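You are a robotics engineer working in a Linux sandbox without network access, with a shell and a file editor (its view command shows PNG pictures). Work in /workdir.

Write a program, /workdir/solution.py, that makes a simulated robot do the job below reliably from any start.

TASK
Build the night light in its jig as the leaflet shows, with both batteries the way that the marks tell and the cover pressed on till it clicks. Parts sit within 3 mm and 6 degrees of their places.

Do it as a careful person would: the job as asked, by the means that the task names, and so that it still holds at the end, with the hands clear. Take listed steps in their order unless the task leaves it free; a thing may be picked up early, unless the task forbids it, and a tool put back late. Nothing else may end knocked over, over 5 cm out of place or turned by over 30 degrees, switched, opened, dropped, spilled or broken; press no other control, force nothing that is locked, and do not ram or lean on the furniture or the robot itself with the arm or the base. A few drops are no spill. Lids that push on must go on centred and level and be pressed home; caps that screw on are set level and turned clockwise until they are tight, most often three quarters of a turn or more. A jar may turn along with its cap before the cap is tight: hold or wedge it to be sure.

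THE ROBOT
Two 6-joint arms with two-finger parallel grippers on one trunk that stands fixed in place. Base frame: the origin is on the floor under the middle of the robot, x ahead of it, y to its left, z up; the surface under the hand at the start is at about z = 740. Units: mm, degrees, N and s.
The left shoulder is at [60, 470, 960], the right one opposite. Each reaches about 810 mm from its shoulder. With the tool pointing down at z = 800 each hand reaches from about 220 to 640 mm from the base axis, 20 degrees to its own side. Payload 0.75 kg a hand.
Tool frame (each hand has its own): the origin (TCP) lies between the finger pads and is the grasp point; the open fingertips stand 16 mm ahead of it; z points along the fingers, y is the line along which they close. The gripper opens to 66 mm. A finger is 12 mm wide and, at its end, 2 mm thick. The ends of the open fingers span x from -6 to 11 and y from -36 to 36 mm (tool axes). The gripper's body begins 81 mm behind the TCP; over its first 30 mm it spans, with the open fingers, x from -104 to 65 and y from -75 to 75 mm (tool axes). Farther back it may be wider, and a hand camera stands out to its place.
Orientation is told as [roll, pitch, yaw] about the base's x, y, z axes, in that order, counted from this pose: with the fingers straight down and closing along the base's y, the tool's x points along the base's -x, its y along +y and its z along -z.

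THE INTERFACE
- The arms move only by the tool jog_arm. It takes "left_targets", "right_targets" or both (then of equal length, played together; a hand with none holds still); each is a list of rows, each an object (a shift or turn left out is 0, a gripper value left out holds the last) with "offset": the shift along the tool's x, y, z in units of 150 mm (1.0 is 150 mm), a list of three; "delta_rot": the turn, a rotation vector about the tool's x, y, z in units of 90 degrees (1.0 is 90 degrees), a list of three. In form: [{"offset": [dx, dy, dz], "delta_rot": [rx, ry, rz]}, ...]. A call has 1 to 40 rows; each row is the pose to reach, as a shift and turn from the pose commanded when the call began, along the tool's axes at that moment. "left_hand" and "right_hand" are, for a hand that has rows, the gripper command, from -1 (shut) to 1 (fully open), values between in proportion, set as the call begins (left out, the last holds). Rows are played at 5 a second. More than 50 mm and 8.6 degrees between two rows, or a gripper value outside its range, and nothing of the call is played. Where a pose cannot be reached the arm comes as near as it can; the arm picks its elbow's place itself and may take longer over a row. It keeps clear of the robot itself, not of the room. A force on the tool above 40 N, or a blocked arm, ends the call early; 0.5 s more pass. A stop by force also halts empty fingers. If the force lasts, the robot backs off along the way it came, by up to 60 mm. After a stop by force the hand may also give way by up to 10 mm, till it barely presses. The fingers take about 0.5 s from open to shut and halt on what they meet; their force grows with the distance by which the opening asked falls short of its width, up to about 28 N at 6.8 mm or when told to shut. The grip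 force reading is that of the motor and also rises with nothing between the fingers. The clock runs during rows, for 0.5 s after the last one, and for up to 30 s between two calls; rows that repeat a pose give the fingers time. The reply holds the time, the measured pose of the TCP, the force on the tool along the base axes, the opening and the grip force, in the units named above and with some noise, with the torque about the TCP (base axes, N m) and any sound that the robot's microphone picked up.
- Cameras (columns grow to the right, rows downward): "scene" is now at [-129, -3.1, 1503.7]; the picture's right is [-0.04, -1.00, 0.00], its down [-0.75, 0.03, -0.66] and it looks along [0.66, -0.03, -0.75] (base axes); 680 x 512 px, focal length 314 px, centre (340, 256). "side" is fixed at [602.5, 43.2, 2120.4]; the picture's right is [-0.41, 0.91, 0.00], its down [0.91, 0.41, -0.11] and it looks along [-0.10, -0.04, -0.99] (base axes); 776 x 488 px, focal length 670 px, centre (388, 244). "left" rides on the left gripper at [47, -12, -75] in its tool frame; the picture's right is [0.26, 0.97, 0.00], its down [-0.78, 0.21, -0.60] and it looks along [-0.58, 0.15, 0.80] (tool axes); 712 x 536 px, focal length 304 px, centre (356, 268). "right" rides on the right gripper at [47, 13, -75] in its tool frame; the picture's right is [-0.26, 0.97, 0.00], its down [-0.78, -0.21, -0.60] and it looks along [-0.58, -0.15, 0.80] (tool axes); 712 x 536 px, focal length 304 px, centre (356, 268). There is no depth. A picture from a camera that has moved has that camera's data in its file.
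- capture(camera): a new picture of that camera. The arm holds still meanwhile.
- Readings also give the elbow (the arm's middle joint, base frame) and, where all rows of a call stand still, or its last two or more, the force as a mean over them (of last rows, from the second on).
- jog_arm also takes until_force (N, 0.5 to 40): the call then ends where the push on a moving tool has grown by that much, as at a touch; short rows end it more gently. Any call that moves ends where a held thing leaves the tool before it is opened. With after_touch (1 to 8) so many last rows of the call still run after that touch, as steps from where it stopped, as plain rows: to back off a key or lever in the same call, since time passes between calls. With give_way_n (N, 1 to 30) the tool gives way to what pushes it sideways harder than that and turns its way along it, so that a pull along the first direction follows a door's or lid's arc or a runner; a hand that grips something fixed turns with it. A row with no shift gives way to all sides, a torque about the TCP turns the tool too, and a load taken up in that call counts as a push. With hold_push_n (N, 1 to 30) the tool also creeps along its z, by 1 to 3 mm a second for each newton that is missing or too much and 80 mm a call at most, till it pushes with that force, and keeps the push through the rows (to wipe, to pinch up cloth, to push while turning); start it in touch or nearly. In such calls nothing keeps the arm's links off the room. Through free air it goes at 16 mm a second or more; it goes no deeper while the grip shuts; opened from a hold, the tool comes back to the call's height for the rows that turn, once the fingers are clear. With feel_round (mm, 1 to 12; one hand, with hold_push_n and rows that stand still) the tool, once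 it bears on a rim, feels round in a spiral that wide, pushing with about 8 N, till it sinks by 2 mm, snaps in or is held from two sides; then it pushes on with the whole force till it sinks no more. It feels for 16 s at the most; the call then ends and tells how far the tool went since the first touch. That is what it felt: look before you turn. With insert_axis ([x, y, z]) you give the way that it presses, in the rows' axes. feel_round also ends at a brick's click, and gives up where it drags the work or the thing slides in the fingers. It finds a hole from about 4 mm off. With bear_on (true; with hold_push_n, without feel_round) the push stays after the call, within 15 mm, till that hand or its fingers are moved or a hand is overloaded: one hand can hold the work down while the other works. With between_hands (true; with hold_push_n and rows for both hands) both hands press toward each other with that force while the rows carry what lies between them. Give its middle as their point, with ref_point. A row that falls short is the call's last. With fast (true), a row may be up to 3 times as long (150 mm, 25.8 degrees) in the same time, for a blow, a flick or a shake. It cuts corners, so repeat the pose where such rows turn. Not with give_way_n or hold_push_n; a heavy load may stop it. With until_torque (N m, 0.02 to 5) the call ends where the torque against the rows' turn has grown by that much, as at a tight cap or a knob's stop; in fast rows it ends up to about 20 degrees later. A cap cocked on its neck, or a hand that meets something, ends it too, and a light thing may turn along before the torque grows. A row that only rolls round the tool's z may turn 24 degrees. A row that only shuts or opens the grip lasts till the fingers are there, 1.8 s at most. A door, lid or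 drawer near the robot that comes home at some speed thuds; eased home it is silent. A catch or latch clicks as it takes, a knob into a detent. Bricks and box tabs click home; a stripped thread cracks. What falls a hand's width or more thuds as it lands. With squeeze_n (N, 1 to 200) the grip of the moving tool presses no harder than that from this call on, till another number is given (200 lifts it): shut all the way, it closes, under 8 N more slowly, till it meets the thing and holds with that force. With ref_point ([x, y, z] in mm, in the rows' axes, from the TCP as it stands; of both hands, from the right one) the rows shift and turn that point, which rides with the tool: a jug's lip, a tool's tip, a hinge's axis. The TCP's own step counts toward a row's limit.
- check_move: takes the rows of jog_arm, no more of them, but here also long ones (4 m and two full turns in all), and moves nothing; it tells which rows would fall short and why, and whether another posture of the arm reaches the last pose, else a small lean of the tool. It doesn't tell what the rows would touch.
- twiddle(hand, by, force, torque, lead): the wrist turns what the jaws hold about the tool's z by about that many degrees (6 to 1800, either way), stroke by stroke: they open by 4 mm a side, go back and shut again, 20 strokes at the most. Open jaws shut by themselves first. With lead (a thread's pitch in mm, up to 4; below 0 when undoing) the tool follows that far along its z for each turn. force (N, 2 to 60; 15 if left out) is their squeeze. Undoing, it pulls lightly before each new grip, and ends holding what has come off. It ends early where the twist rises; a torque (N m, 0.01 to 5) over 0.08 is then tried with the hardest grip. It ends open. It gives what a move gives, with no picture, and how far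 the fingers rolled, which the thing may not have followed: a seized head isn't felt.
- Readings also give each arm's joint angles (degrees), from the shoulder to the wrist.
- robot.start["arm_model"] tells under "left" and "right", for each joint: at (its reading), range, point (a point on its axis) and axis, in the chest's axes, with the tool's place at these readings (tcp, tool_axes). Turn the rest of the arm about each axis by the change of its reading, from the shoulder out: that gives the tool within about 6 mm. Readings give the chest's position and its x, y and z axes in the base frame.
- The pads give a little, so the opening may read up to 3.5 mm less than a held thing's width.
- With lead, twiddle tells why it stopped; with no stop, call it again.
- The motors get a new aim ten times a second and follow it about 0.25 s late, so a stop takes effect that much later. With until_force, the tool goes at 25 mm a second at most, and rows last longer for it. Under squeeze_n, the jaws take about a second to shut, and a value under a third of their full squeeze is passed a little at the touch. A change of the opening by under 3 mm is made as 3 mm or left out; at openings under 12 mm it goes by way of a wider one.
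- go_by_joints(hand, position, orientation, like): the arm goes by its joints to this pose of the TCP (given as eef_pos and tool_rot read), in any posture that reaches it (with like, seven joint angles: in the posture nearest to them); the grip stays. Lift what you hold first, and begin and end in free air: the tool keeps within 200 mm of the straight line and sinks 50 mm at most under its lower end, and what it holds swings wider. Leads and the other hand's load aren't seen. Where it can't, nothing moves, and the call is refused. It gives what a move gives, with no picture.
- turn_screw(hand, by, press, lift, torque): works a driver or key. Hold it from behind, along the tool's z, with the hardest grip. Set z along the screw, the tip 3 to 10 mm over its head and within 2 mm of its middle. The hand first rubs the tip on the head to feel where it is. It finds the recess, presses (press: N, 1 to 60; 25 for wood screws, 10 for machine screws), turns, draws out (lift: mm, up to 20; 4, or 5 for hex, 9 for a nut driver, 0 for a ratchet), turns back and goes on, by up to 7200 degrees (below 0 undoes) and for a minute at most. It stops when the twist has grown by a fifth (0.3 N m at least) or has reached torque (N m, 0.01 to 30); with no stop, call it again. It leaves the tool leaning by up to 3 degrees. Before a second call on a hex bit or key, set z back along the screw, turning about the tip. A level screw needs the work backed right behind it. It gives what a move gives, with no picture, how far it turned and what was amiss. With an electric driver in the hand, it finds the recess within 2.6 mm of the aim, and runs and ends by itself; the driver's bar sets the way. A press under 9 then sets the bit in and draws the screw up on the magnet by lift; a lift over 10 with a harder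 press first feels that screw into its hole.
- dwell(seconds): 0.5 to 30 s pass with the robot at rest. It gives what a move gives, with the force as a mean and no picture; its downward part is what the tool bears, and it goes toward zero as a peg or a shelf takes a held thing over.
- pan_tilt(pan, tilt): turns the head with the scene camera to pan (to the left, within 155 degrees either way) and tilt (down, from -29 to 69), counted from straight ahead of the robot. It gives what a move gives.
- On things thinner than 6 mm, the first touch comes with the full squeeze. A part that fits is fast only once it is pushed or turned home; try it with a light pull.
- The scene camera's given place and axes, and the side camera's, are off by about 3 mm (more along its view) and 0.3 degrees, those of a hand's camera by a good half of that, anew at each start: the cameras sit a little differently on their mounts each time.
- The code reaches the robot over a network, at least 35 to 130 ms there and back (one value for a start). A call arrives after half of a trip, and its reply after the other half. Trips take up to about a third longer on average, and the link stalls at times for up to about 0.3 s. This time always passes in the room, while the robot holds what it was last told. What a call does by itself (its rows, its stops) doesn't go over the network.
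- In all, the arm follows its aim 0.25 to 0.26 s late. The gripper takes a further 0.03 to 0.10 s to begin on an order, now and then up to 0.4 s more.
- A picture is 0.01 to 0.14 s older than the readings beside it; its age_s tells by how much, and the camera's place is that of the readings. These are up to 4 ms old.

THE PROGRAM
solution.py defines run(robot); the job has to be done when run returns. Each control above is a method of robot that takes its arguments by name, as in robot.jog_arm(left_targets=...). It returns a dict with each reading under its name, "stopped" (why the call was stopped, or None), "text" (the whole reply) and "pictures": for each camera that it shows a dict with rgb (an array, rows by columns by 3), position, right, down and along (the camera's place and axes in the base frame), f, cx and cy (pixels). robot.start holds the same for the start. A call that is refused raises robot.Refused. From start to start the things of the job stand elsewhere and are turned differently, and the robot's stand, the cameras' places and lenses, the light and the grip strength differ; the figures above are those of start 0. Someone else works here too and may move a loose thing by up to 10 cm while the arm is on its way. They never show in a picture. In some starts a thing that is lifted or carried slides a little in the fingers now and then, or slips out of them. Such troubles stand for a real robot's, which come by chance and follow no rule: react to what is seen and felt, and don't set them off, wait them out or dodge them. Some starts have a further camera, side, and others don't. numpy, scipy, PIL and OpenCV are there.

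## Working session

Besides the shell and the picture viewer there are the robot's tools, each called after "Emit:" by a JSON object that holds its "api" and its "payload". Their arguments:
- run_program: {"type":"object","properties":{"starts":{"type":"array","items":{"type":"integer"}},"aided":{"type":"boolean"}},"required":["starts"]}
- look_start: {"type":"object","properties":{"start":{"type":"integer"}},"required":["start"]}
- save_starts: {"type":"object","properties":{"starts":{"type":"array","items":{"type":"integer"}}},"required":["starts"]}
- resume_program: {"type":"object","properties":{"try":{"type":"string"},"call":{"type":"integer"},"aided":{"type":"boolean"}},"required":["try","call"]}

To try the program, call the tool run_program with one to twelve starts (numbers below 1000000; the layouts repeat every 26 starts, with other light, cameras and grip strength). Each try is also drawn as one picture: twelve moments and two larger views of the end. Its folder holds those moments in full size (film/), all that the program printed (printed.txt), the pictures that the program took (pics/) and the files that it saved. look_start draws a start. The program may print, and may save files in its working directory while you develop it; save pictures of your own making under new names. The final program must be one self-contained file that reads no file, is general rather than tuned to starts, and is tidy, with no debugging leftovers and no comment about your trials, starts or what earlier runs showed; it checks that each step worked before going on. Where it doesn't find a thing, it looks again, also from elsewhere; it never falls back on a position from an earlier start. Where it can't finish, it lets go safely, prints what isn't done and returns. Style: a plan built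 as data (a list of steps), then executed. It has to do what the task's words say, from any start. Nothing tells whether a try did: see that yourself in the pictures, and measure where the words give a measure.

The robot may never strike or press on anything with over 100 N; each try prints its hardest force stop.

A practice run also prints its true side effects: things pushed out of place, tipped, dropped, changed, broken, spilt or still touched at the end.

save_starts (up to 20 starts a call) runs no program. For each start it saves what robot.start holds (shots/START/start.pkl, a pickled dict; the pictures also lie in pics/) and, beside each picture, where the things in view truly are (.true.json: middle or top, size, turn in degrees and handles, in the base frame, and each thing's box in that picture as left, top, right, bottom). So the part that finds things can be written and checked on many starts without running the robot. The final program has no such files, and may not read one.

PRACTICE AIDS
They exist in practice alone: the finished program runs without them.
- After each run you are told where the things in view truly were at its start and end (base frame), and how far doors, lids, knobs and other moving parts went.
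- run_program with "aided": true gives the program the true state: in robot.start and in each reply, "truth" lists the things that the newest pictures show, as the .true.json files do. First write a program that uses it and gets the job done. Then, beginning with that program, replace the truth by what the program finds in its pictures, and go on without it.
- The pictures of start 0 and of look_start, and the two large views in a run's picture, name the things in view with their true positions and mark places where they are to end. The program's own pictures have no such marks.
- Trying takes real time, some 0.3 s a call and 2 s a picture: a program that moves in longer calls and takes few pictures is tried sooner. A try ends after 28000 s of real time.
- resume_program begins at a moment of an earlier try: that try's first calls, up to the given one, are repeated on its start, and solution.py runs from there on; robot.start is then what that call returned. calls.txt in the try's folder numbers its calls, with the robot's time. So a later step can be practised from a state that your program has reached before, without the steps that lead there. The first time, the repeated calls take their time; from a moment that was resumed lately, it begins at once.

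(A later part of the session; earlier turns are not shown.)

View /workdir/v/m.png

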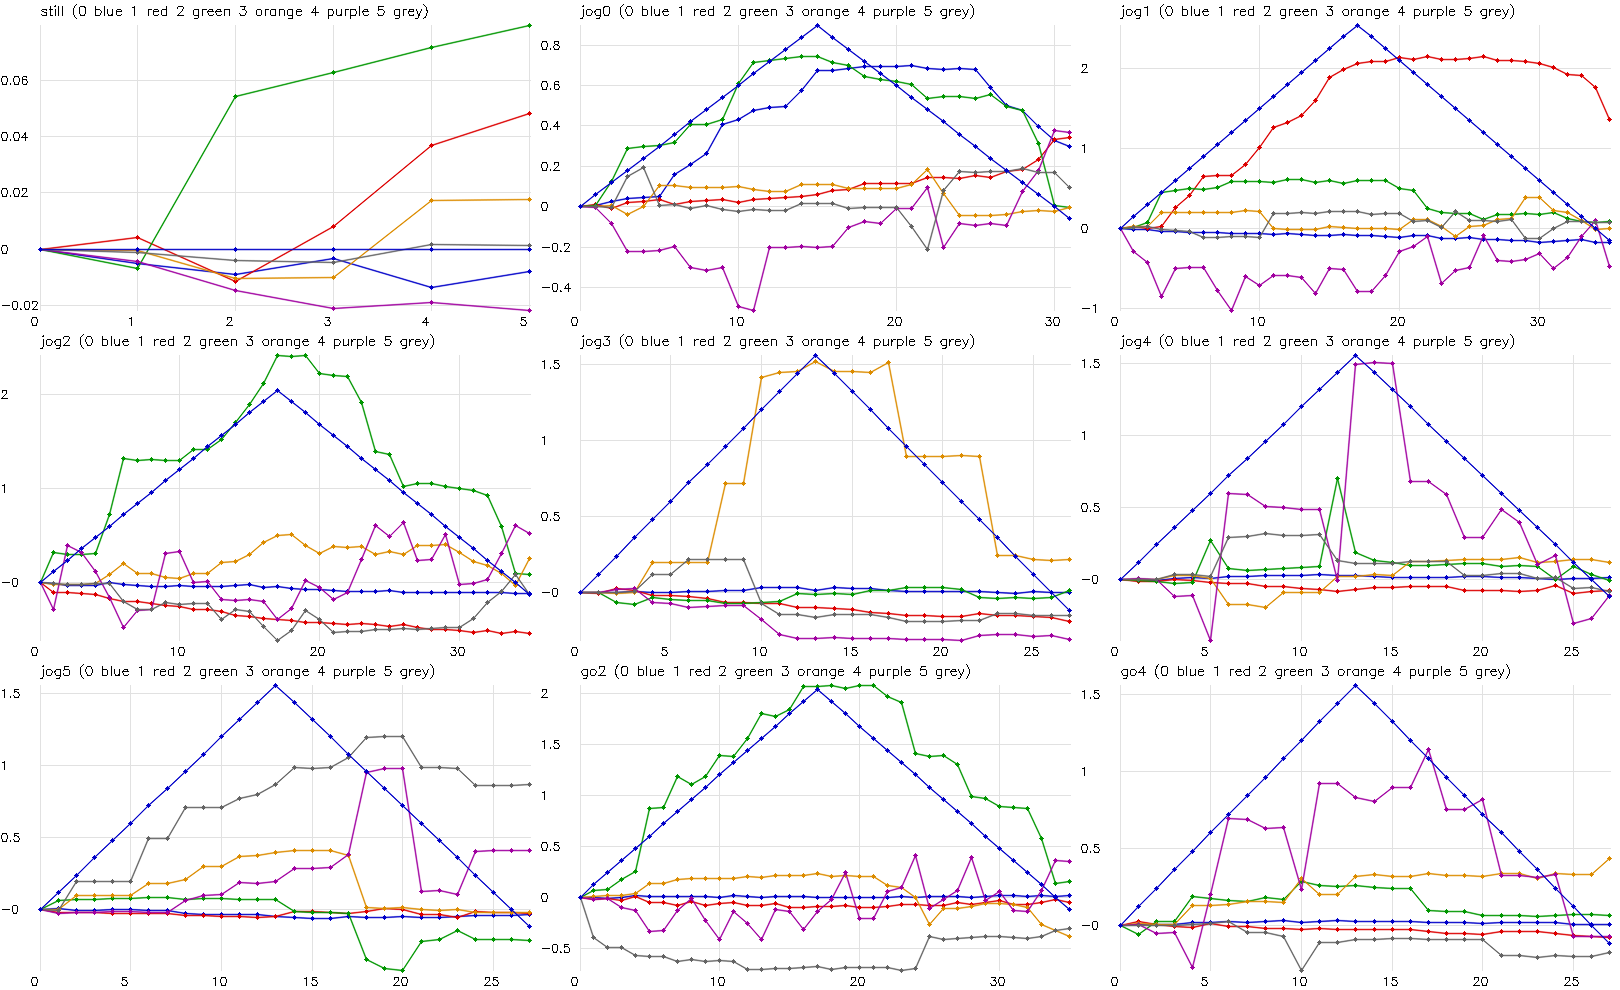

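```bash
cd /workdir && wc -l src/*.py *.py && cat src/a_geom.py src/b_things.py
```

```text
   186 src/a_geom.py
   166 src/b_things.py
   193 src/c_vision.py
   215 src/d_arms.py
   101 src/e_belief.py
   189 src/f_eyes.py
   225 src/g_planner.py
   103 src/h_hands.py
   146 src/i_builder.py
    25 an4.py
     7 an_n.py
    16 an_t.py
    72 base.py
     6 build.py
  1524 core.py
    83 dev.py
     3 dev_extra.py
    11 lg.py
    15 mont.py
    39 offline.py
    38 ov.py
    17 plot.py
  1544 solution.py
    19 t_dbg.py
    19 t_hunt.py
    14 t_plan.py
    19 view_starts.py
   106 vis.py
  5101 total
"""Builds the night light: two batteries, the light bar, the cover and three panes, in the leaflet's order.

The head camera finds the things roughly. The hand cameras then match shape models to the edges that they
see, and one Kalman filter holds the poses of all things together with the errors of both arms. While one
hand sets a part, the other hand's camera watches from the far side.
"""
from dataclasses import dataclass
from functools import lru_cache
from itertools import permutations, product
from types import SimpleNamespace

import cv2
import numpy as np
from scipy.spatial.transform import Rotation

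# ---------------------------------------------------------------- geometry (mm, degrees)

X, Y, Z = np.eye(3)


def turn(vector):
    return Rotation.from_rotvec(vector, degrees=True).as_matrix()


def frame(position=(0, 0, 0), axes=np.eye(3)):
    pose = np.eye(4)
    pose[:3, :3], pose[:3, 3] = axes, position
    return pose


def inv(pose):
    return frame(-pose[:3, :3].T @ pose[:3, 3], pose[:3, :3].T)


def apply(pose, points):
    return np.asarray(points, float) @ pose[:3, :3].T + pose[:3, 3]


def to_twist(pose):
    return np.r_[pose[:3, 3], Rotation.from_matrix(pose[:3, :3]).as_rotvec(degrees=True)]


def from_twist(twist):
    return frame(twist[:3], turn(twist[3:]))


def swing(axis, degrees):
    """Turns about the x, y or z axis (0, 1, 2) for any array of angles."""
    angle = np.radians(degrees)
    pose = np.tile(np.eye(4), np.shape(angle) + (1, 1))
    i, j = (axis + 1) % 3, (axis + 2) % 3
    pose[..., i, i] = pose[..., j, j] = np.cos(angle)
    pose[..., j, i], pose[..., i, j] = np.sin(angle), -np.sin(angle)
    return pose


def placed(x, y, z, yaw=0.0):
    return frame((x, y, z)) @ swing(2, yaw)


def raised(pose, rise):
    return frame(rise * Z) @ pose


def adjoint(pose):
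    """Carries a small twist from a frame to the one in which that frame's pose is given."""
    axes = pose[:3, :3]
    return np.block([[axes, np.radians(np.cross(pose[:3, 3], axes.T).T)], [np.zeros((3, 3)), axes]])


def spread(*deviations):
    return np.diag(np.square(deviations, dtype=float))


def unit(vector):
    return vector / np.maximum(np.linalg.norm(vector, axis=-1, keepdims=True), 1e-12)


def apart(a, b):
    """Distance and angle between two poses."""
    twist = to_twist(inv(a) @ b)
    return np.linalg.norm(twist[:3]), np.linalg.norm(twist[3:])


def heading(pose):
    return np.degrees(np.arctan2(pose[1, 0], pose[0, 0]))


# ---------------------------------------------------------------- shapes

# Colours as shares of the table's white, and how far brightness (as a logarithm) and hue may stray.
PAINTS = {
    "table": ((0.85, 0.85, 0.85), 0.45, 0.045),
    "wood": ((0.82, 0.63, 0.37), 0.45, 0.045),
    "black": ((0.19, 0.19, 0.20), 0.55, 0.05),
    "red": ((0.95, 0.33, 0.26), 0.5, 0.12),
    "white": ((0.95, 0.95, 0.95), 0.4, 0.05),
    "metal": ((0.62, 0.60, 0.60), 0.6, 0.05),
    "brown": ((0.48, 0.32, 0.25), 0.5, 0.045),
    "slot": ((0.10, 0.08, 0.06), 0.6, 0.08),
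    "cell": ((0.17, 0.46, 0.28), 0.55, 0.07),
    "led": ((0.98, 0.80, 0.25), 0.35, 0.09),
    "green": ((0.30, 0.56, 0.26), 0.5, 0.06),
    "blue": ((0.22, 0.38, 0.75), 0.5, 0.08),
    "yellow": ((0.95, 0.77, 0.18), 0.45, 0.06),
    "glow": ((1.05, 1.02, 0.94), 0.1, 0.013),
    "steel": ((0.67, 0.61, 0.56), 0.16, 0.02),
    "paper": ((0.95, 0.95, 0.95), 0.14, 0.03),
    "finger": ((0.19, 0.19, 0.19), 0.7, 0.05),
    "unknown": ((0.5, 0.5, 0.5), 1e3, 1e3),
}
PAINT = {name: index for index, name in enumerate(PAINTS)}


class Solid:
    """A convex body between two rings of corners."""

    def __init__(self, low, high, paint, traced=True):
        n = len(low)
        self.corners = np.vstack([low, high]).astype(float)
        self.paint, self.traced = PAINT[paint], traced
        low, high = self.corners[:n], self.corners[n:]
        i, j = np.arange(n), (np.arange(n) + 1) % n
        caps = [np.cross(ring, ring[j]).sum(0) for ring in (low, high)]
        normals = unit(np.vstack([np.cross(high[j] - low, high - low[j]), caps]))
        anchors = np.vstack([(low + low[j] + high + high[j]) / 4, low[0], high[0]])
        self.centre = self.corners.mean(0)
        self.radius = np.linalg.norm(self.corners - self.centre, axis=1).max()
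        self.normals = normals * np.sign(np.sum(normals * (anchors - self.centre), 1))[:, None]
        self.offsets = (self.normals @ self.corners.T).max(1)
        self.edges = self.corners[np.vstack([np.c_[i, j], np.c_[i, j] + n, np.c_[i, i + n]])]
        self.faces = np.vstack([np.c_[i, i * 0 + n], np.c_[i, i * 0 + n + 1], np.c_[(i - 1) % n, i]])

    def cast(self, origin, rays):
        """How far along each unit ray the solid begins."""
        slope = rays @ self.normals.T
        reach = (self.offsets - self.normals @ origin) / np.where(np.abs(slope) < 1e-12, 1e-12, slope)
        enter = np.where(slope < 0, reach, 0).max(1)
        leave = np.where(slope >= 0, reach, np.inf).min(1)
        return np.where(enter < leave, enter, np.inf)

    def outline(self, eye):
        """The edges that may show from the eye: contours and sharp creases."""
        front = (self.normals @ eye > self.offsets)[self.faces]
        sharp = np.sum(self.normals[self.faces[:, 0]] * self.normals[self.faces[:, 1]], 1) < 0.8
        return np.flatnonzero((front[:, 0] != front[:, 1]) | (front.all(1) & sharp))

    def clearance(self, points):
        """A lower bound of each point's distance; below zero inside."""
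        return (points @ self.normals.T - self.offsets).max(-1)


def prism(outline, axis, start, end, paint, traced=True):
    rings = [np.insert(np.asarray(outline, float), axis, level, axis=1) for level in (start, end)]
    return Solid(*rings, paint, traced)


def box(x, y, length, width, bottom, top, paint, traced=True):
    outline = np.array([[-1, -1], [1, -1], [1, 1], [-1, 1]]) * [length / 2, width / 2] + [x, y]
    return prism(outline, 2, bottom, top, paint, traced)


def mark(x, y, length, width, level, paint):
    return box(x, y, length, width, level - 0.02, level + 0.02, paint)


def circle(a, b, radius, corners=12):
    angles = np.arange(corners) * 2 * np.pi / corners
    return np.c_[a + radius * np.cos(angles), b + radius * np.sin(angles)]


def cast(scene, eye, rays):
    """Distance and paint of what each ray meets first in a list of (solids, pose)."""
    depth, paint = np.full(len(rays), np.inf), np.full(len(rays), PAINT["unknown"])
    for solids, pose in scene:
        origin, local = apply(inv(pose), eye), rays @ pose[:3, :3]
        towards = np.array([solid.centre for solid in solids]) - origin
        slack = np.sum(towards ** 2, 1) - np.array([solid.radius for solid in solids]) ** 2
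        near = (towards @ local.T > np.sqrt(np.maximum(slack, 0))[:, None]) | (slack <= 0)[:, None]
        for solid, chosen in zip(solids, near):
            chosen = np.flatnonzero(chosen)
            if len(chosen):
                distance = solid.cast(origin, local[chosen])
                first = distance < depth[chosen]
                depth[chosen[first]], paint[chosen[first]] = distance[first], solid.paint
    return depth, paint


# ---------------------------------------------------------------- the things of the job
# Each has x along its length, -y to its front and z up from its underside (a battery: from its axis).

TABLE_TOP = 740.0
WORK_AREA = (250, 900, -520, 560)


@dataclass
class Kind:
    solids: list            # what the cameras see
    hull: list              # what the arms keep clear of
    signs: tuple = ()       # for the search: (paint, whether it is there, points)
    yaws: tuple = ()        # the turns that the search tries
    pitch: float = 8.0      # the search's grid
    blur: float = 0.0       # detail finer than this is averaged for the search
    level: float = 0.0      # its usual height over the table
    holds: tuple = ()       # where the fingertips may go: (along, height, turn about z, width, cost)
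    margins: tuple = ()     # how much wider than that the fingers may open: (mm, cost)
    picks: tuple = ()       # how the hand may be turned against it at a pick: (poses, costs)
    puts: tuple = ()        # how it may be turned against its seat at a put
    two_ended: bool = True  # whether it is the same when turned end for end
    entry: float = 0.0      # how far over its seat it first meets the guides
    headroom: float = 0.0   # the rise that frees it from its seat, and the open fingers from it
    tolerance: tuple = ()   # how well it has to be lined up with its seat


def grid(xs, ys, z):
    return np.array(list(product(xs, ys, [z])), float)


def around(length, width, z):
    """Points on the four sides of a rectangle."""
    shares = np.linspace(-0.4, 0.4, 4)
    return np.vstack([grid(shares * length, (-width / 2, width / 2), z),
                      grid((-length / 2, length / 2), shares * width, z)])


def stances(rolls, ends=(0,), pivot=0.0, edge=0.0):
    """Turns end for end, and rolls (degrees, cost) about the length at the height pivot.

    They lift the part so that a point which lies edge to its side does not sink.
    """
    rolls = [(0, 0.0)] + [(sign * angle, cost) for angle, cost in rolls for sign in (-1, 1)]
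    poses = [placed(0, 0, pivot + edge * np.sin(np.radians(abs(roll))), end) @ swing(0, roll) @ frame(-pivot * Z)
             for end, (roll, _) in product(ends, rolls)]
    return np.array(poses), np.array([cost for _, cost in rolls] * len(ends))


def plus_mark(x, y):
    return [mark(x, y, 6.8, 1.65, 18, "red"), mark(x, y, 1.65, 6.8, 18, "red")]


def jig_kind():
    rim = [box(0, side * 36.73, 209.5, 16.25, 0, 12, "wood") for side in (-1, 1)]
    rim += [box(side * 95.13, 0, 19.25, 57.2, 0, 12, "wood") for side in (-1, 1)]
    chassis = [box(0, 0, 157, 43, 4, 18, "black")]
    chassis += [prism(circle(x, 0, radius), 2, 18, top, "black")
                for x in (-68, 68) for radius, top in ((5, 33), (1.9, 41.5))]
    chassis += [box(x, 0, 5.5, 13, 18, 29, "unknown", False) for x in (-57.8, 0, 57.8)]
    chassis += [box(x, y, 6, 3, 18, 25, "black", False) for x in (-48, -10, 10, 48) for y in (-8.8, 8.8)]
    signs = (("black", True, grid(np.linspace(-72, 72, 8), (-19, 19), 15)),
             ("wood", True, around(190, 74, 12)), ("wood", False, around(236, 116, 6)))
    return Kind(rim + [box(0, 0, 171, 57.2, 4, 12, "black")] + chassis,
                [box(0, 0, 210, 90, 0, 12, "wood")] + chassis, signs, FACING_ROBOT, 5)


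def tray_kind():
    board = [box(0, 0, 199.5, 229.4, 0, 8, "wood")]
    fittings = [box(x, 0, 8, 40, 8, 16, "wood", False) for x in (-40, 40)]
    fittings += [box(x, y, 6, 4, 8, 13, "wood", False) for x in (-63, -26, 26, 63) for y in (-84, -65)]
    signs = (("wood", True, around(180, 210, 8)), ("wood", False, around(222, 254, 4)))
    return Kind(board + fittings, board + fittings, signs, FACING_ROBOT, 6)


def rack_kind():
    board = [box(0, 0, 140, 179.5, 0, 17.7, "wood")]
    signs = (("wood", True, np.vstack([around(128, 160, 18), grid((-40, 0, 40), (-80, -72), 18)])),
             ("wood", False, around(170, 212, 6)), ("black", False, grid((-40, 0, 40), (-40, 0, 40), 18)))
    return Kind(board, board, signs, FACING_ROBOT, 6)


def leaflet_kind():
    def on_sheet(points):
        return np.array([(u, 0.446 * v, 0.895 * v) for u, v in points])
    stand = [prism([(-4, 0), (130, 270), (140, 270), (196, 0)], 0, -213, 213, "unknown", False)]
    ink = [(-170, 234), (-135, 222), (-100, 210), (-20, 222), (25, 208), (135, 210), (-150, 148), (-115, 138),
           (0, 120), (0, 152), (135, 120), (135, 148), (-133, 32), (-133, 62), (-15, 44), (18, 30), (3, 75),
           (85, 48), (135, 48), (185, 48)]
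    blank = [(u, v) for u in (-186, -82, -50, 52, 88, 184) for v in (118, 150)]
    blank += [(u, v) for u in (-180, -90, -50, 52) for v in (30, 60)] + [(u, 290) for u in (20, 100, 180)]
    return Kind(stand, stand, (("paper", False, on_sheet(ink)), ("paper", True, on_sheet(blank))), FACING_ROBOT)


def battery_kind():
    solids = [prism(circle(0, 0, 7, 24), 0, -25, 9, "cell"), prism(circle(0, 0, 7, 24), 0, 9, 24, "white"),
              prism(circle(0, 0, 6.4), 0, -25.02, -24.98, "unknown", False)]
    signs = (("cell", True, grid(np.linspace(-21, 5, 7), (-2, 2), 3)),
             ("cell", False, np.vstack([grid((-18, -8, 2), (-13, 13), 0), grid((-33, 17), (-3, 3), 0)])))
    holds = [(x, z, 0, 14, (x / 9) ** 2 + cost) for x in range(-16, 17, 4) for z, cost in ((-4.8, 0), (-3, 1.5))]
    holds += [(0, z, 90, 50, 3 + cost) for z, cost in ((-4.8, 0), (-3, 0.5))]
    rolls = ((6, 0.3), (12, 1.0), (18, 3), (25, 8), (33, 14))
    return Kind(solids, [prism(circle(0, 0, 7.1, 16), 0, -25, 25, "cell")], signs, tuple(range(0, 360, 10)), 2.5,
                level=7, holds=holds, margins=((11, 0), (6, 1.5)),
                picks=stances(rolls, edge=2), puts=stances(rolls, edge=7), two_ended=False, entry=11, headroom=30,
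                tolerance=(0.4, 0.8, 1, 10, 2, 1.5))


def bar_kind():
    body = [box(0, 0, 152, 36, 0, 7, "metal")]
    face = [mark(0, 0, 112.5, 32.2, 7, "white")]
    face += [mark((i - 3.5) * 13.72 - 0.4, j * 10.88, 8.1, 5.4, 7.03, "led") for i in range(8) for j in (-1, 0, 1)]
    face += [prism(circle(x, 0, 2.8), 2, 6.98, 7.02, "unknown") for x in (-68, 68)]
    signs = (("glow", True, grid(np.linspace(-46, 46, 7), (-7, 7), 7)), ("steel", True, grid((-66, 66), (-9, 0, 9), 7)),
             ("glow", False, around(134, 50, 7)))
    holds = [(x, z, 0, 36, (x / 32) ** 2 + cost) for x in range(-56, 57, 8) for z, cost in ((-2, 0), (1.5, 0.5))]
    return Kind(body + face, body, signs, tuple(range(0, 180, 6)), 4, blur=3.5, level=14, holds=holds, margins=((11, 0), (6, 1)),
                picks=stances(((3, 0.5), (6, 2), (10, 6)), pivot=3.5),
                puts=stances(((2, 2), (4, 9)), (0, 180), edge=18), entry=9, headroom=28,
                tolerance=(0.35, 0.35, 1, 2, 0.8, 0.3))


def cover_kind():
    body = [box(0, 0, 170, 56, 0, 42.4, "brown")]
    slots = [mark(0, y, 91.7, 4, 42.4, "slot") for y in (-12, 0, 12)]
    signs = (("brown", True, grid(np.linspace(-74, 74, 8), (-20, 20), 40)),
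             ("brown", False, np.vstack([around(236, 130, 22), around(210, 104, 22)])))
    holds = [(x, z, 0, 56, (x / 36) ** 2 + cost) for x in range(-72, 73, 8) for z, cost in ((20, 0), (25, 0.5))]
    return Kind(body + slots, body, signs, tuple(range(0, 180, 6)), 6, level=3, holds=holds, margins=((10, 0),),
                picks=stances(((3, 0.6), (6, 2.5), (10, 7), (14, 12), (18, 20), (22, 30)), pivot=25),
                puts=stances(((2, 2), (4, 9)), (0, 180), edge=28), entry=7, headroom=48,
                tolerance=(0.35, 0.35, 1, 1.5, 0.8, 0.3))


def pane_kind(top_edge, paint):
    """A pane from its upper outline, counted from the shoulders over its tab."""
    top_edge = np.array(top_edge, float) + [0, TAB_DEPTH]
    solids = [prism(np.vstack([[[60, TAB_DEPTH], [-60, TAB_DEPTH]], top_edge]), 1, -1.5, 1.5, paint),
              prism([(-45, 0), (45, 0), (45, TAB_DEPTH), (-45, TAB_DEPTH)], 1, -1.5, 1.5, paint)]
    holds = [(x, np.interp(x, *top_edge.T) - depth, 0, 3, (x / 30) ** 2 + (40 - depth) / 25)
             for x in range(-50, 51, 10) for depth in (16, 24, 32, 40) if np.interp(x, *top_edge.T) - depth > 22]
    return Kind(solids, solids, holds=holds, margins=((17, 0),), picks=stances(((2, 0.5), (4, 2), (6, 8)), pivot=6),
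                puts=stances(((2, 2), (4, 8))), two_ended=False, entry=TAB_DEPTH, headroom=50,
                tolerance=(0.4, 0.25, 1, 1.5, 0.8, 0.3))


FACING_ROBOT = tuple(range(-126, -53, 3))
TAB_DEPTH = 12.0
BAYS = (-29, 29)
MARK_REACH, MARK_SIDE = 17.8, 14.7
BATTERIES = ("first battery", "second battery")
PANES = ("meadow pane", "mountain pane", "sun pane")
FIXTURES = ("jig", "tray", "rack")
RACK_SLOTS = [placed(0, y, 17.7 - TAB_DEPTH) for y in (-65, 0, 65)]
ROOM = [box(600, 0, 1200, 1800, TABLE_TOP - 30, TABLE_TOP, "table", False),
        box(0, 0, 380, 1100, 0, 835, "unknown", False)]


def make_kinds():
    arc = np.radians(np.linspace(180, 0, 25))
    return {"jig": jig_kind(), "tray": tray_kind(), "rack": rack_kind(), "leaflet": leaflet_kind(),
            "light bar": bar_kind(), "cover": cover_kind(), **dict.fromkeys(BATTERIES, battery_kind()),
            "meadow pane": pane_kind([(x, 48.1 - 16.3 * (x / 60) ** 2) for x in range(-60, 61, 12)], "green"),
            "mountain pane": pane_kind([(-60, 42.5), (-14, 81.2), (0, 86.1), (14, 81.2), (60, 42.5)], "blue"),
            "sun pane": pane_kind(np.c_[60 * np.cos(arc), 64.2 + 60 * np.sin(arc)], "yellow")}
```

```bash
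cd /workdir && cat src/c_vision.py src/d_arms.py
```

```text
# ---------------------------------------------------------------- seeing

def tone(rgb):
    """Brightness and two hue values of white-balanced colours."""
    total = np.maximum(rgb.sum(-1), 0) + 0.25
    red, green, blue = np.moveaxis(rgb, -1, 0)
    return np.stack([np.log(total), (red - green) / total, (green - blue) / total], -1)


TONES = tone(np.array([colour for colour, _, _ in PAINTS.values()]))
PALE = np.isin(list(PAINTS), ("table", "white", "metal", "unknown"))
SPREADS = np.array([(light, hue, hue) for _, light, hue in PAINTS.values()])


def mismatch(tones, paint):
    return np.sum(((tones - TONES[paint]) / SPREADS[paint]) ** 2, -1)


def table_white(rgb):
    """The colour of the brighter part of the table, which fills much of every picture."""
    pixels = rgb[::4, ::4].reshape(-1, 3).astype(float)
    pixels = pixels[pixels.sum(1) > np.percentile(pixels.sum(1), 55)]
    grey = np.ptp(pixels, axis=1) / pixels.max(1)
    return np.percentile(pixels[grey <= np.percentile(grey, 60)], 60, axis=0)


class View:
    """A picture with its lens; all geometry here is in the camera's frame."""

    def __init__(self, picture, white=None):
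        self.pose = frame(picture["position"], Rotation.from_matrix(
            np.c_[picture["right"], picture["down"], picture["along"]]).as_matrix())
        self.f, self.centre = picture["f"], np.array([picture["cx"], picture["cy"]]) - 0.5
        self.white = table_white(picture["rgb"]) if white is None else white
        self.rgb = cv2.GaussianBlur((picture["rgb"] / self.white).astype(np.float32), (0, 0), 0.6)
        self.size = np.array(self.rgb.shape[1::-1])

    def project(self, points):
        return self.centre + self.f * points[..., :2] / np.maximum(points[..., 2:], 1e-3)

    def rays(self, pixels):
        flat = (pixels - self.centre) / self.f
        return unit(np.concatenate([flat, np.ones_like(flat[..., :1])], -1))

    def inside(self, pixels, margin=3):
        return np.all((pixels > margin) & (pixels < self.size - 1 - margin), -1)

    def colours(self, pixels):
        grid = pixels.astype(np.float32).reshape(-1, pixels.shape[-2], 2)
        found = cv2.remap(self.rgb, grid, None, cv2.INTER_LINEAR, borderMode=cv2.BORDER_REPLICATE)
        return found.reshape(pixels.shape[:-1] + (3,))

    def trace(self, solids, pose, others, spacing=4.0):
        """Points on the visible edges of a shape, with their normals and the paints on both sides."""
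        eye = inv(pose)[:3, 3]
        ends = np.vstack([solid.edges[solid.outline(eye)] for solid in solids if solid.traced])
        seen = apply(pose, ends)
        length = np.linalg.norm(ends[:, 1] - ends[:, 0], axis=1) * self.f / np.maximum(seen[..., 2].mean(1), 60)
        counts = np.clip(np.round(length / spacing), 1, 120).astype(int)
        edge = np.repeat(np.arange(len(ends)), counts)
        share = (np.arange(len(edge)) - (np.cumsum(counts) - counts)[edge] + 0.5) / counts[edge]
        along = ends[edge, 1] - ends[edge, 0]
        points = ends[edge, 0] + share[:, None] * along
        seen = apply(pose, points)
        pixels = self.project(seen)
        tangent = self.project(apply(pose, points + 1e-3 * along)) - pixels
        weight = np.minimum(np.linalg.norm(tangent, axis=1) * 1e3 / counts[edge] / spacing, 1)
        keep = (seen[:, 2] > 15) & self.inside(pixels, 4) & (weight > 0.15)
        points, seen, pixels, weight = points[keep], seen[keep], pixels[keep], weight[keep]
        normals = unit(tangent[keep] @ [[0, 1], [-1, 0]])
        probes = pixels + np.array([0, -0.4, 0.4, -1.8, 1.8])[:, None, None] * normals
        depth, paint = cast([(solids, pose)] + others, np.zeros(3), self.rays(probes).reshape(-1, 3))
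        depth, paint = depth.reshape(5, -1), paint.reshape(5, -1)
        keep = (depth[0] > np.linalg.norm(seen, axis=1) - 0.5) & (paint[1] != paint[2])
        keep &= (paint[1] == paint[3]) & (paint[2] == paint[4])
        if solids[0].paint != PAINT["finger"]:
            keep &= np.all(paint != PAINT["finger"], 0)
        return points[keep], pixels[keep], normals[keep], paint[1:3, keep], weight[keep]

    def search(self, pixels, normals, paints, reach):
        """Along each normal, the offset of the best edge between the two paints, and its merit."""
        pace = 0.5 if reach < 12 else 1.0
        side, slope = int(2 / pace), int(1 / pace)
        steps = np.arange(-round(reach / pace) - side, round(reach / pace) + side + 1) * pace
        line = pixels[:, None] + steps[:, None] * normals[:, None]
        tangent = (normals @ [[0, 1], [-1, 0]])[:, None]
        profile = sum(self.colours(line + k * tangent) for k in (-1, 0, 1)) / 3
        change = np.linalg.norm(np.roll(profile, -slope, 1) - np.roll(profile, slope, 1), axis=2)
        tones = tone(profile)
        before, after = tones[:, :-2 * side], tones[:, 2 * side:]
        first, second = paints[0][:, None], paints[1][:, None]
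        misfit = [np.minimum(mismatch(here, paint), np.where(paint == PAINT["table"], 4, 99))
                  + 2 * (paint == PAINT["unknown"]) for here, paint in ((before, first), (after, second))]
        wanted = unit((TONES[second] - TONES[first]) * [1, 6, 6])
        agree = np.sum(unit((after - before) * [1, 6, 6]) * wanted, -1)
        agree = np.where((first == PAINT["unknown"]) | (second == PAINT["unknown"]), 1, np.clip(agree + 0.3, 0, 1))
        lower, middle, upper = (change[:, side + k:len(steps) - side + k] for k in (-1, 0, 1))
        merit = (middle >= lower) * (middle > upper) * middle ** 2 / (middle ** 2 + 0.1 ** 2)
        merit *= agree * np.exp(-(misfit[0] + misfit[1]) / 10) * self.inside(line[:, side:-side], 1)
        best = np.arange(len(pixels)), np.argmax(merit * np.exp(-(steps[side:-side] / reach) ** 2), 1)
        bend = np.minimum(lower[best] - 2 * middle[best] + upper[best], -1e-6)
        shift = np.clip(0.5 * (lower[best] - upper[best]) / bend, -0.5, 0.5)
        return steps[side:-side][best[1]] + pace * shift, merit[best]


class Fit:
    """The pose of a shape in a picture, drawn from a guess toward the edges that are seen.

    share tells how much of its clear outline was found and count at how many points; expected is that
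    outline's length in points. knowledge and pull are the normal equations of the edges alone.
    """

    def __init__(self, view, solids, guess, doubt, others):
        """doubt is the guess's covariance, as a twist in the shape's frame."""
        self.pose, self.share, self.count, self.expected, self.surprise = guess, 0.0, 0.0, 0.0, 0.0
        trust = np.linalg.inv(doubt)
        for reach in self.reaches(view, solids, doubt):
            points, pixels, normals, paints, weight = view.trace(solids, self.pose, others, 4 + reach / 6)
            if len(points) < 6:
                self.share = self.count = 0.0
                return
            offsets, merit = view.search(pixels, normals, paints, reach)
            targets = pixels + offsets[:, None] * normals
            for width in np.array([0.6, 0.4, 0.25, 0.2]) * reach:
                seen = apply(self.pose, points)
                error = np.sum((targets - view.project(seen)) * normals, 1)
                slopes = self.slopes(view, points, normals)
                worth = weight * merit / (1 + (error / max(width, 0.7)) ** 2) ** 2 / (0.8 + reach / 8) ** 2
                self.knowledge, pull = slopes.T * worth @ slopes, slopes.T @ (worth * error)
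                step = np.linalg.solve(self.knowledge + trust, pull - trust @ to_twist(inv(guess) @ self.pose))
                self.pose, self.pull = self.pose @ from_twist(step), pull - self.knowledge @ step
            clear = weight * ~(PALE[paints[0]] & PALE[paints[1]])
            self.count, self.expected = np.sum(clear * (np.abs(error) < 1.2) * (merit > 0.15)), clear.sum()
            self.share = self.count / max(self.expected, 1)
        moved = to_twist(inv(guess) @ self.pose)
        self.surprise = np.sqrt(moved @ trust @ moved)

    def slopes(self, view, points, normals):
        """How far each point moves along its normal in the picture, for a twist of the shape."""
        seen = apply(self.pose, points)
        depth = np.maximum(seen[:, 2:], 30)
        shift = np.c_[normals, -np.sum(normals * seen[:, :2], 1) / depth[:, 0]] * view.f / depth @ self.pose[:3, :3]
        return np.c_[shift, np.radians(np.cross(points, shift))]

    def reaches(self, view, solids, doubt):
        """Search widths in pixels, from what the doubt allows down to a narrow one."""
        corners = np.vstack([solid.corners for solid in solids if solid.traced])
        corners = corners[view.inside(view.project(apply(self.pose, corners)), -80)]
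        if not len(corners):
            return []
        slopes = np.vstack([self.slopes(view, corners, np.tile(way, (len(corners), 1))) for way in np.eye(2)])
        widest = np.clip(2.5 * np.sqrt(np.percentile(np.sum(slopes @ doubt * slopes, 1), 80)), 6, 60)
        return np.geomspace(widest, 3, int(np.log(widest / 3) / 0.45) + 2)


def hunt(view, camera, kind, hidden):
    """The likeliest places of a kind of thing on the table, each with its misfit from 0 to 1.

    hidden marks the pixels that show something else and so tell nothing.
    """
    x0, x1, y0, y1 = WORK_AREA
    xs, ys = np.arange(x0, x1, kind.pitch), np.arange(y0, y1, kind.pitch)
    centres, back = grid(xs, ys, TABLE_TOP + kind.level), inv(camera)
    blur = kind.blur * view.f * max(-camera[2, 2], 0.6) / (camera[2, 3] - TABLE_TOP)
    tones = tone(cv2.GaussianBlur(view.rgb, (0, 0), blur) if blur else view.rgb)
    misfits = {paint: np.pad(np.where(hidden, 0.5, np.clip(mismatch(tones, PAINT[paint]) / 8 - 0.25, 0, 1)), 1,
                             constant_values=0.5) for paint, _, _ in kind.signs}

    def misfit(paint, present, points):
        pixels = np.clip(np.round(view.project(apply(back, points))) + 1, 0, view.size + 1).astype(int)
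        found = misfits[paint][pixels[..., 1], pixels[..., 0]]
        return found if present else 1 - found

    paint, present, points = kind.signs[0]
    near = (misfit(paint, present, centres + points[:, 2].mean() * Z) < 0.4).reshape(len(xs), -1).astype(np.uint8)
    span = 2 * int(np.linalg.norm(points[:, :2], axis=1).min() / kind.pitch) + 5
    centres = centres[cv2.dilate(near, np.ones((span, span), np.uint8)).ravel() > 0]
    weights = [1.0] + [1 / (len(kind.signs) - 1)] * (len(kind.signs) - 1)
    costs = np.array([sum(weight / 2 * misfit(paint, present, centres[:, None] + apply(swing(2, yaw), points)).mean(1)
                          for weight, (paint, present, points) in zip(weights, kind.signs)) for yaw in kind.yaws])
    places = []
    while len(places) < 3 and costs.size and costs.min() < 0.42:
        yaw, best = np.unravel_index(np.argmin(costs), costs.shape)
        nearby = np.linalg.norm(centres - centres[best], axis=1) < 20
        turned = (np.array(kind.yaws) - kind.yaws[yaw] + 90) % 180 - 90
        same_way = np.abs((np.array(kind.yaws) - kind.yaws[yaw] + 180) % 360 - 180) < (181 if kind.two_ended else 30)
        weight = np.maximum(costs[yaw, best] + 0.03 - costs[:, nearby], 0) * (same_way & (np.abs(turned) < 30))[:, None]
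        weight /= weight.sum()
        places.append((costs[yaw, best], placed(*weight.sum(0) @ centres[nearby], kind.yaws[yaw] + weight.sum(1) @ turned)))
        costs[:, nearby] = 1
    return places


# ---------------------------------------------------------------- the arms

SIDES = {"left": 1, "right": -1}
OTHER = {"left": "right", "right": "left"}
SHOULDER = np.array([60.0, 470.0, 960.0])
UPPER_ARM, FOREARM, HAND = np.array([60.0, 0.0, 300.0]), 300.0, 199.7
UPPER_LENGTH, BEND = np.linalg.norm(UPPER_ARM), np.degrees(np.arctan2(UPPER_ARM[0], UPPER_ARM[2]))
JOINT_AXES = (2, 1, 1, 2, 1, 2)
LINKS = [frame(shift) for shift in (0 * Z, UPPER_ARM, FOREARM * Z, 0 * Z, 0 * Z, HAND * Z)]
LOWEST = np.array([-120, -100, BEND + 8, -150, 10, -174])
HIGHEST = np.array([120, 69.8, 170, 150, 125, 174])
FRICTION = np.array([0.28, 0.9, 0.35, 0.2, 0.15, 0.25])
LEARNING = np.array([0.7, 0.7, 0.7, 0.4, 0.4, 0.4])
TOOL_DOWN = np.diag([-1.0, 1.0, -1.0])
PARKED = np.array([0.0, 0.0, 95.0, 0.0, 85.0, 0.0])


class Trouble(Exception):
    """A step went wrong in a way that a fresh try may mend."""


def joint_signs(side):
    return np.array([-SIDES[side], 1, 1, -SIDES[side], 1, -SIDES[side]])


def links(side, joints):
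    """The frame of each joint and, last, of the tool."""
    pose, frames = frame(SHOULDER * [1, SIDES[side], 1]), []
    for axis, angle, link in zip(JOINT_AXES, np.moveaxis(joints * joint_signs(side), -1, 0), LINKS):
        frames.append(pose @ swing(axis, angle))
        pose = frames[-1] @ link
    return frames + [pose]


def tool_at(side, joints):
    return links(side, joints)[-1]


def joint_slopes(side, joints, pose):
    """The twist of a frame that rides on the tool, for one degree of each joint."""
    back = inv(pose)
    return np.array([adjoint(back @ link)[:, 3 + axis] for link, axis in zip(links(side, joints), JOINT_AXES)]).T \
        * joint_signs(side)


def joints_for(side, tool):
    """The elbow-up posture for any array of tool poses; the elbow is straight where they are out of reach."""
    x, y, z = np.moveaxis(tool[..., :3, 3] - HAND * tool[..., :3, 2] - SHOULDER * [1, SIDES[side], 1], -1, 0)
    cosine = (x * x + y * y + z * z - UPPER_LENGTH ** 2 - FOREARM ** 2) / (2 * UPPER_LENGTH * FOREARM)
    elbow = np.arccos(np.clip(cosine, -1, 1))
    pitch = np.arctan2(np.hypot(x, y), z) - np.arctan2(FOREARM * np.sin(elbow), UPPER_LENGTH + FOREARM * np.cos(elbow))
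    azimuth, pitch, elbow = np.degrees([np.arctan2(y, x), pitch, elbow])
    rest = np.swapaxes(swing(2, azimuth) @ swing(1, pitch + elbow), -1, -2) @ tool
    wrist = np.degrees([np.arctan2(rest[..., 1, 2], rest[..., 0, 2]), np.arccos(np.clip(rest[..., 2, 2], -1, 1)),
                        np.arctan2(rest[..., 2, 1], -rest[..., 2, 0])])
    return np.stack([azimuth, pitch - BEND, elbow + BEND, *wrist], -1) * joint_signs(side)


def strain(joints):
    """How near postures are to the joints' ends and to singular postures; infinite when too near."""
    turn_, shoulder, elbow, roll, wrist, twist = np.moveaxis(joints, -1, 0)
    nearness = np.stack([(np.abs(turn_) - 90) / 25, (shoulder - 63) / 6.3, (BEND + 36 - elbow) / 20, (elbow - 140) / 25,
                         (np.abs(roll) - 80) / 45, (40 - wrist) / 22, (wrist - 100) / 20, (np.abs(twist) - 150) / 18])
    return np.where(nearness.max(0) > 1, np.inf, 3 * np.sum(np.maximum(nearness, 0) ** 2, 0))


def sag(side, joints):
    """How far the arm's weight draws each joint beyond its command."""
    elbow, tool = (np.linalg.norm(link[:2, 3] - SHOULDER[:2] * [1, SIDES[side]]) for link in links(side, joints)[2::4])
    return np.array([0, 1.65 * tool / 665, 0.45 * (tool - elbow) / 370, 0, 0, 0])


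def read_tool(reply, side):
    axes = Rotation.from_euler("xyz", reply[f"{side}_tool_rot"], degrees=True).as_matrix() @ TOOL_DOWN
    return frame(reply[f"{side}_eef_pos"], axes)


def sharpen(side, joints, tool):
    """Joint readings refined by the finer reading of the tool's pose."""
    weights = np.array([10, 10, 10, 25, 25, 25])
    rough = tool_at(side, joints)
    slopes = weights[:, None] * joint_slopes(side, joints, rough)
    return joints + np.linalg.solve(slopes.T @ slopes + 1000 * np.eye(6), slopes.T @ (weights * to_twist(inv(rough) @ tool)))


def between(side, start, end, pace):
    """Postures from start (left out) to end, so close that the tool goes at most pace mm or pace / 4 degrees."""
    tools = tool_at(side, np.linspace(start, end, 9))
    way = np.max([apart(a, b) for a, b in zip(tools, tools[1:])], 0) * [8, 32]
    return np.linspace(start, end, int(max(*way, 4 * np.abs(end - start).max()) / pace) + 2)[1:]


FINGER_SECTIONS = ((16, -2, 8, 0.25, 1.95), (-30, -17.7, 17.5, 4.4, 21.2), (-42, -21, 28, 6, 32), (-80, -21, 28, 8, 32))
GRIPPER_BLOCKS = ((0, 0, 66, 150, -112, -81), (0, 0, 66, 80, -170, -112), (-72, 0, 80, 48, -140, -95),
                  (52, 0, 28, 50, -100, -68))


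@lru_cache(maxsize=64)
def finger_solids(gap):
    rings = np.array([[(x, y + gap / 2, z) for x, y in ((x1, y0), (x1, y1), (x0, y1), (x0, y0))]
                      for z, x0, x1, y0, y1 in FINGER_SECTIONS])
    return [Solid(rings[k] * [1, side, 1], rings[k + 1] * [1, side, 1], "finger", k == 0)
            for side in (-1, 1) for k in range(3)]


GRIPPER_BODY = [box(*block, "finger", False) for block in GRIPPER_BLOCKS]


def skin(solids, spacing):
    """Points along the edges of solids."""
    ends = np.vstack([solid.edges for solid in solids])
    points = np.vstack([np.linspace(a, b, int(np.linalg.norm(b - a) / spacing) + 2) for a, b in ends])
    return np.unique(np.round(points, 1), axis=0)


def gripper_points():
    """Points on the shut gripper, their shifts for 1 mm of opening, and the berth that each needs."""
    fingers = finger_solids(0)
    moving = np.vstack([skin(fingers[::3], 4), skin(fingers[1::3] + fingers[2::3], 14)])
    points = np.vstack([moving, skin(GRIPPER_BODY, 14), grid(range(-20, 21, 20), range(-60, 61, 15), -81)])
    shifts = np.sign(points) * Y / 2 * (np.arange(len(points)) < len(moving))[:, None]
    return points, shifts, np.interp(points[:, 2], (-80, -30, 16), (5, 2, 0))


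class Arm:
    """One arm: its readings, and commands that make up for the sag and the friction of its joints.

    drag tells for each joint which way it went last; bias corrects the friction for both ways.
    """

    def __init__(self, side):
        self.side, self.aim, self.joints, self.gap = side, None, None, None
        self.drag, self.bias = np.zeros(6), np.zeros((2, 6))

    def read(self, reply):
        joints = np.delete(reply[f"{self.side}_joint angles"], 2)
        self.joints = sharpen(self.side, joints, read_tool(reply, self.side))
        self.gap = reply[f"{self.side}_finger_gap"]

    def command(self, posture):
        bias = self.bias.mean(0) + self.drag * (self.bias[1] - self.bias[0]) / 2
        return np.clip(posture - sag(self.side, posture) + FRICTION * self.drag + bias, LOWEST, HIGHEST)

    def commands(self, postures):
        """The joint commands that lead through these postures."""
        commands = []
        for last, posture in zip([self.joints, *postures], postures):
            self.drag = np.clip(self.drag + (posture - last) / (0.03 + 0.05 * FRICTION), -1, 1)
            commands.append(self.command(posture))
        return commands

    def learn(self, posture, moved):
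        """After a move through free air, takes up a part of what these joints fell short."""
        ways = np.array([self.drag < 0, self.drag > 0]) & moved
        self.bias = np.clip(self.bias + ways * LEARNING * (posture - self.joints), -0.4 - FRICTION, 0.4 + FRICTION)


class Arms:
    """The robot's calls."""

    def __init__(self, robot):
        self.robot, self.arms = robot, {side: Arm(side) for side in SIDES}
        self.take(robot.start)

    def __getitem__(self, side):
        return self.arms[side]

    def take(self, reply):
        self.reply = reply
        for arm in self.arms.values():
            arm.read(reply)

    def go(self, side, posture):
        """Goes by the joints, through free air; this also makes the commanded pose known."""
        arm = self[side]
        command = arm.commands([posture])[0]
        aim = tool_at(side, command)
        angles = Rotation.from_matrix(aim[:3, :3] @ TOOL_DOWN).as_euler("xyz", degrees=True)
        self.take(self.robot.go_by_joints(hand=side, position=aim[:3, 3].tolist(), orientation=angles.tolist(),
                                          like=np.insert(command, 2, 0).tolist()))
        arm.aim = aim

    def follow(self, side, postures, pace=32):
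        arm = self[side]
        commands = arm.commands(postures)
        commands += commands[-1:]
        commands = np.vstack([between(side, a, b, pace) for a, b in zip([joints_for(side, arm.aim), *commands], commands)])
        for first in range(0, len(commands), 40):
            self.jog(side, tool_at(side, commands[first:first + 40]))

    def nudge(self, side, change, learn=True):
        """A small move, in which the joints that have no change keep their commands."""
        arm, moved = self[side], change != 0
        posture, last = arm.joints + change, joints_for(side, arm.aim)
        arm.drag = np.where(moved, np.sign(change), arm.drag)
        command = np.where(moved, arm.command(posture), last)
        self.jog(side, tool_at(side, np.vstack([between(side, last, command, 14), command])))
        if learn:
            arm.learn(posture, moved)

    def jog(self, side, aims, **options):
        arm = self[side]
        twists = [to_twist(inv(arm.aim) @ aim) for aim in aims]
        rows = [{"offset": (twist[:3] / 150).tolist(), "delta_rot": (twist[3:] / 90).tolist()} for twist in twists]
        self.take(self.robot.jog_arm(**{f"{side}_targets": rows}, **options))
        arm.aim = aims[-1]
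        if "commanded pose is now" in self.reply["text"]:
            arm.aim = read_tool(self.reply, side)
        if self.reply["stopped"]:
            raise Trouble(f"the {side} arm was stopped: {self.reply['stopped']}")

    def grip(self, side, gap):
        self.jog(side, [self[side].aim] * 3, **{f"{side}_hand": float(np.clip(gap / 33 - 1, -1, 1))})
```

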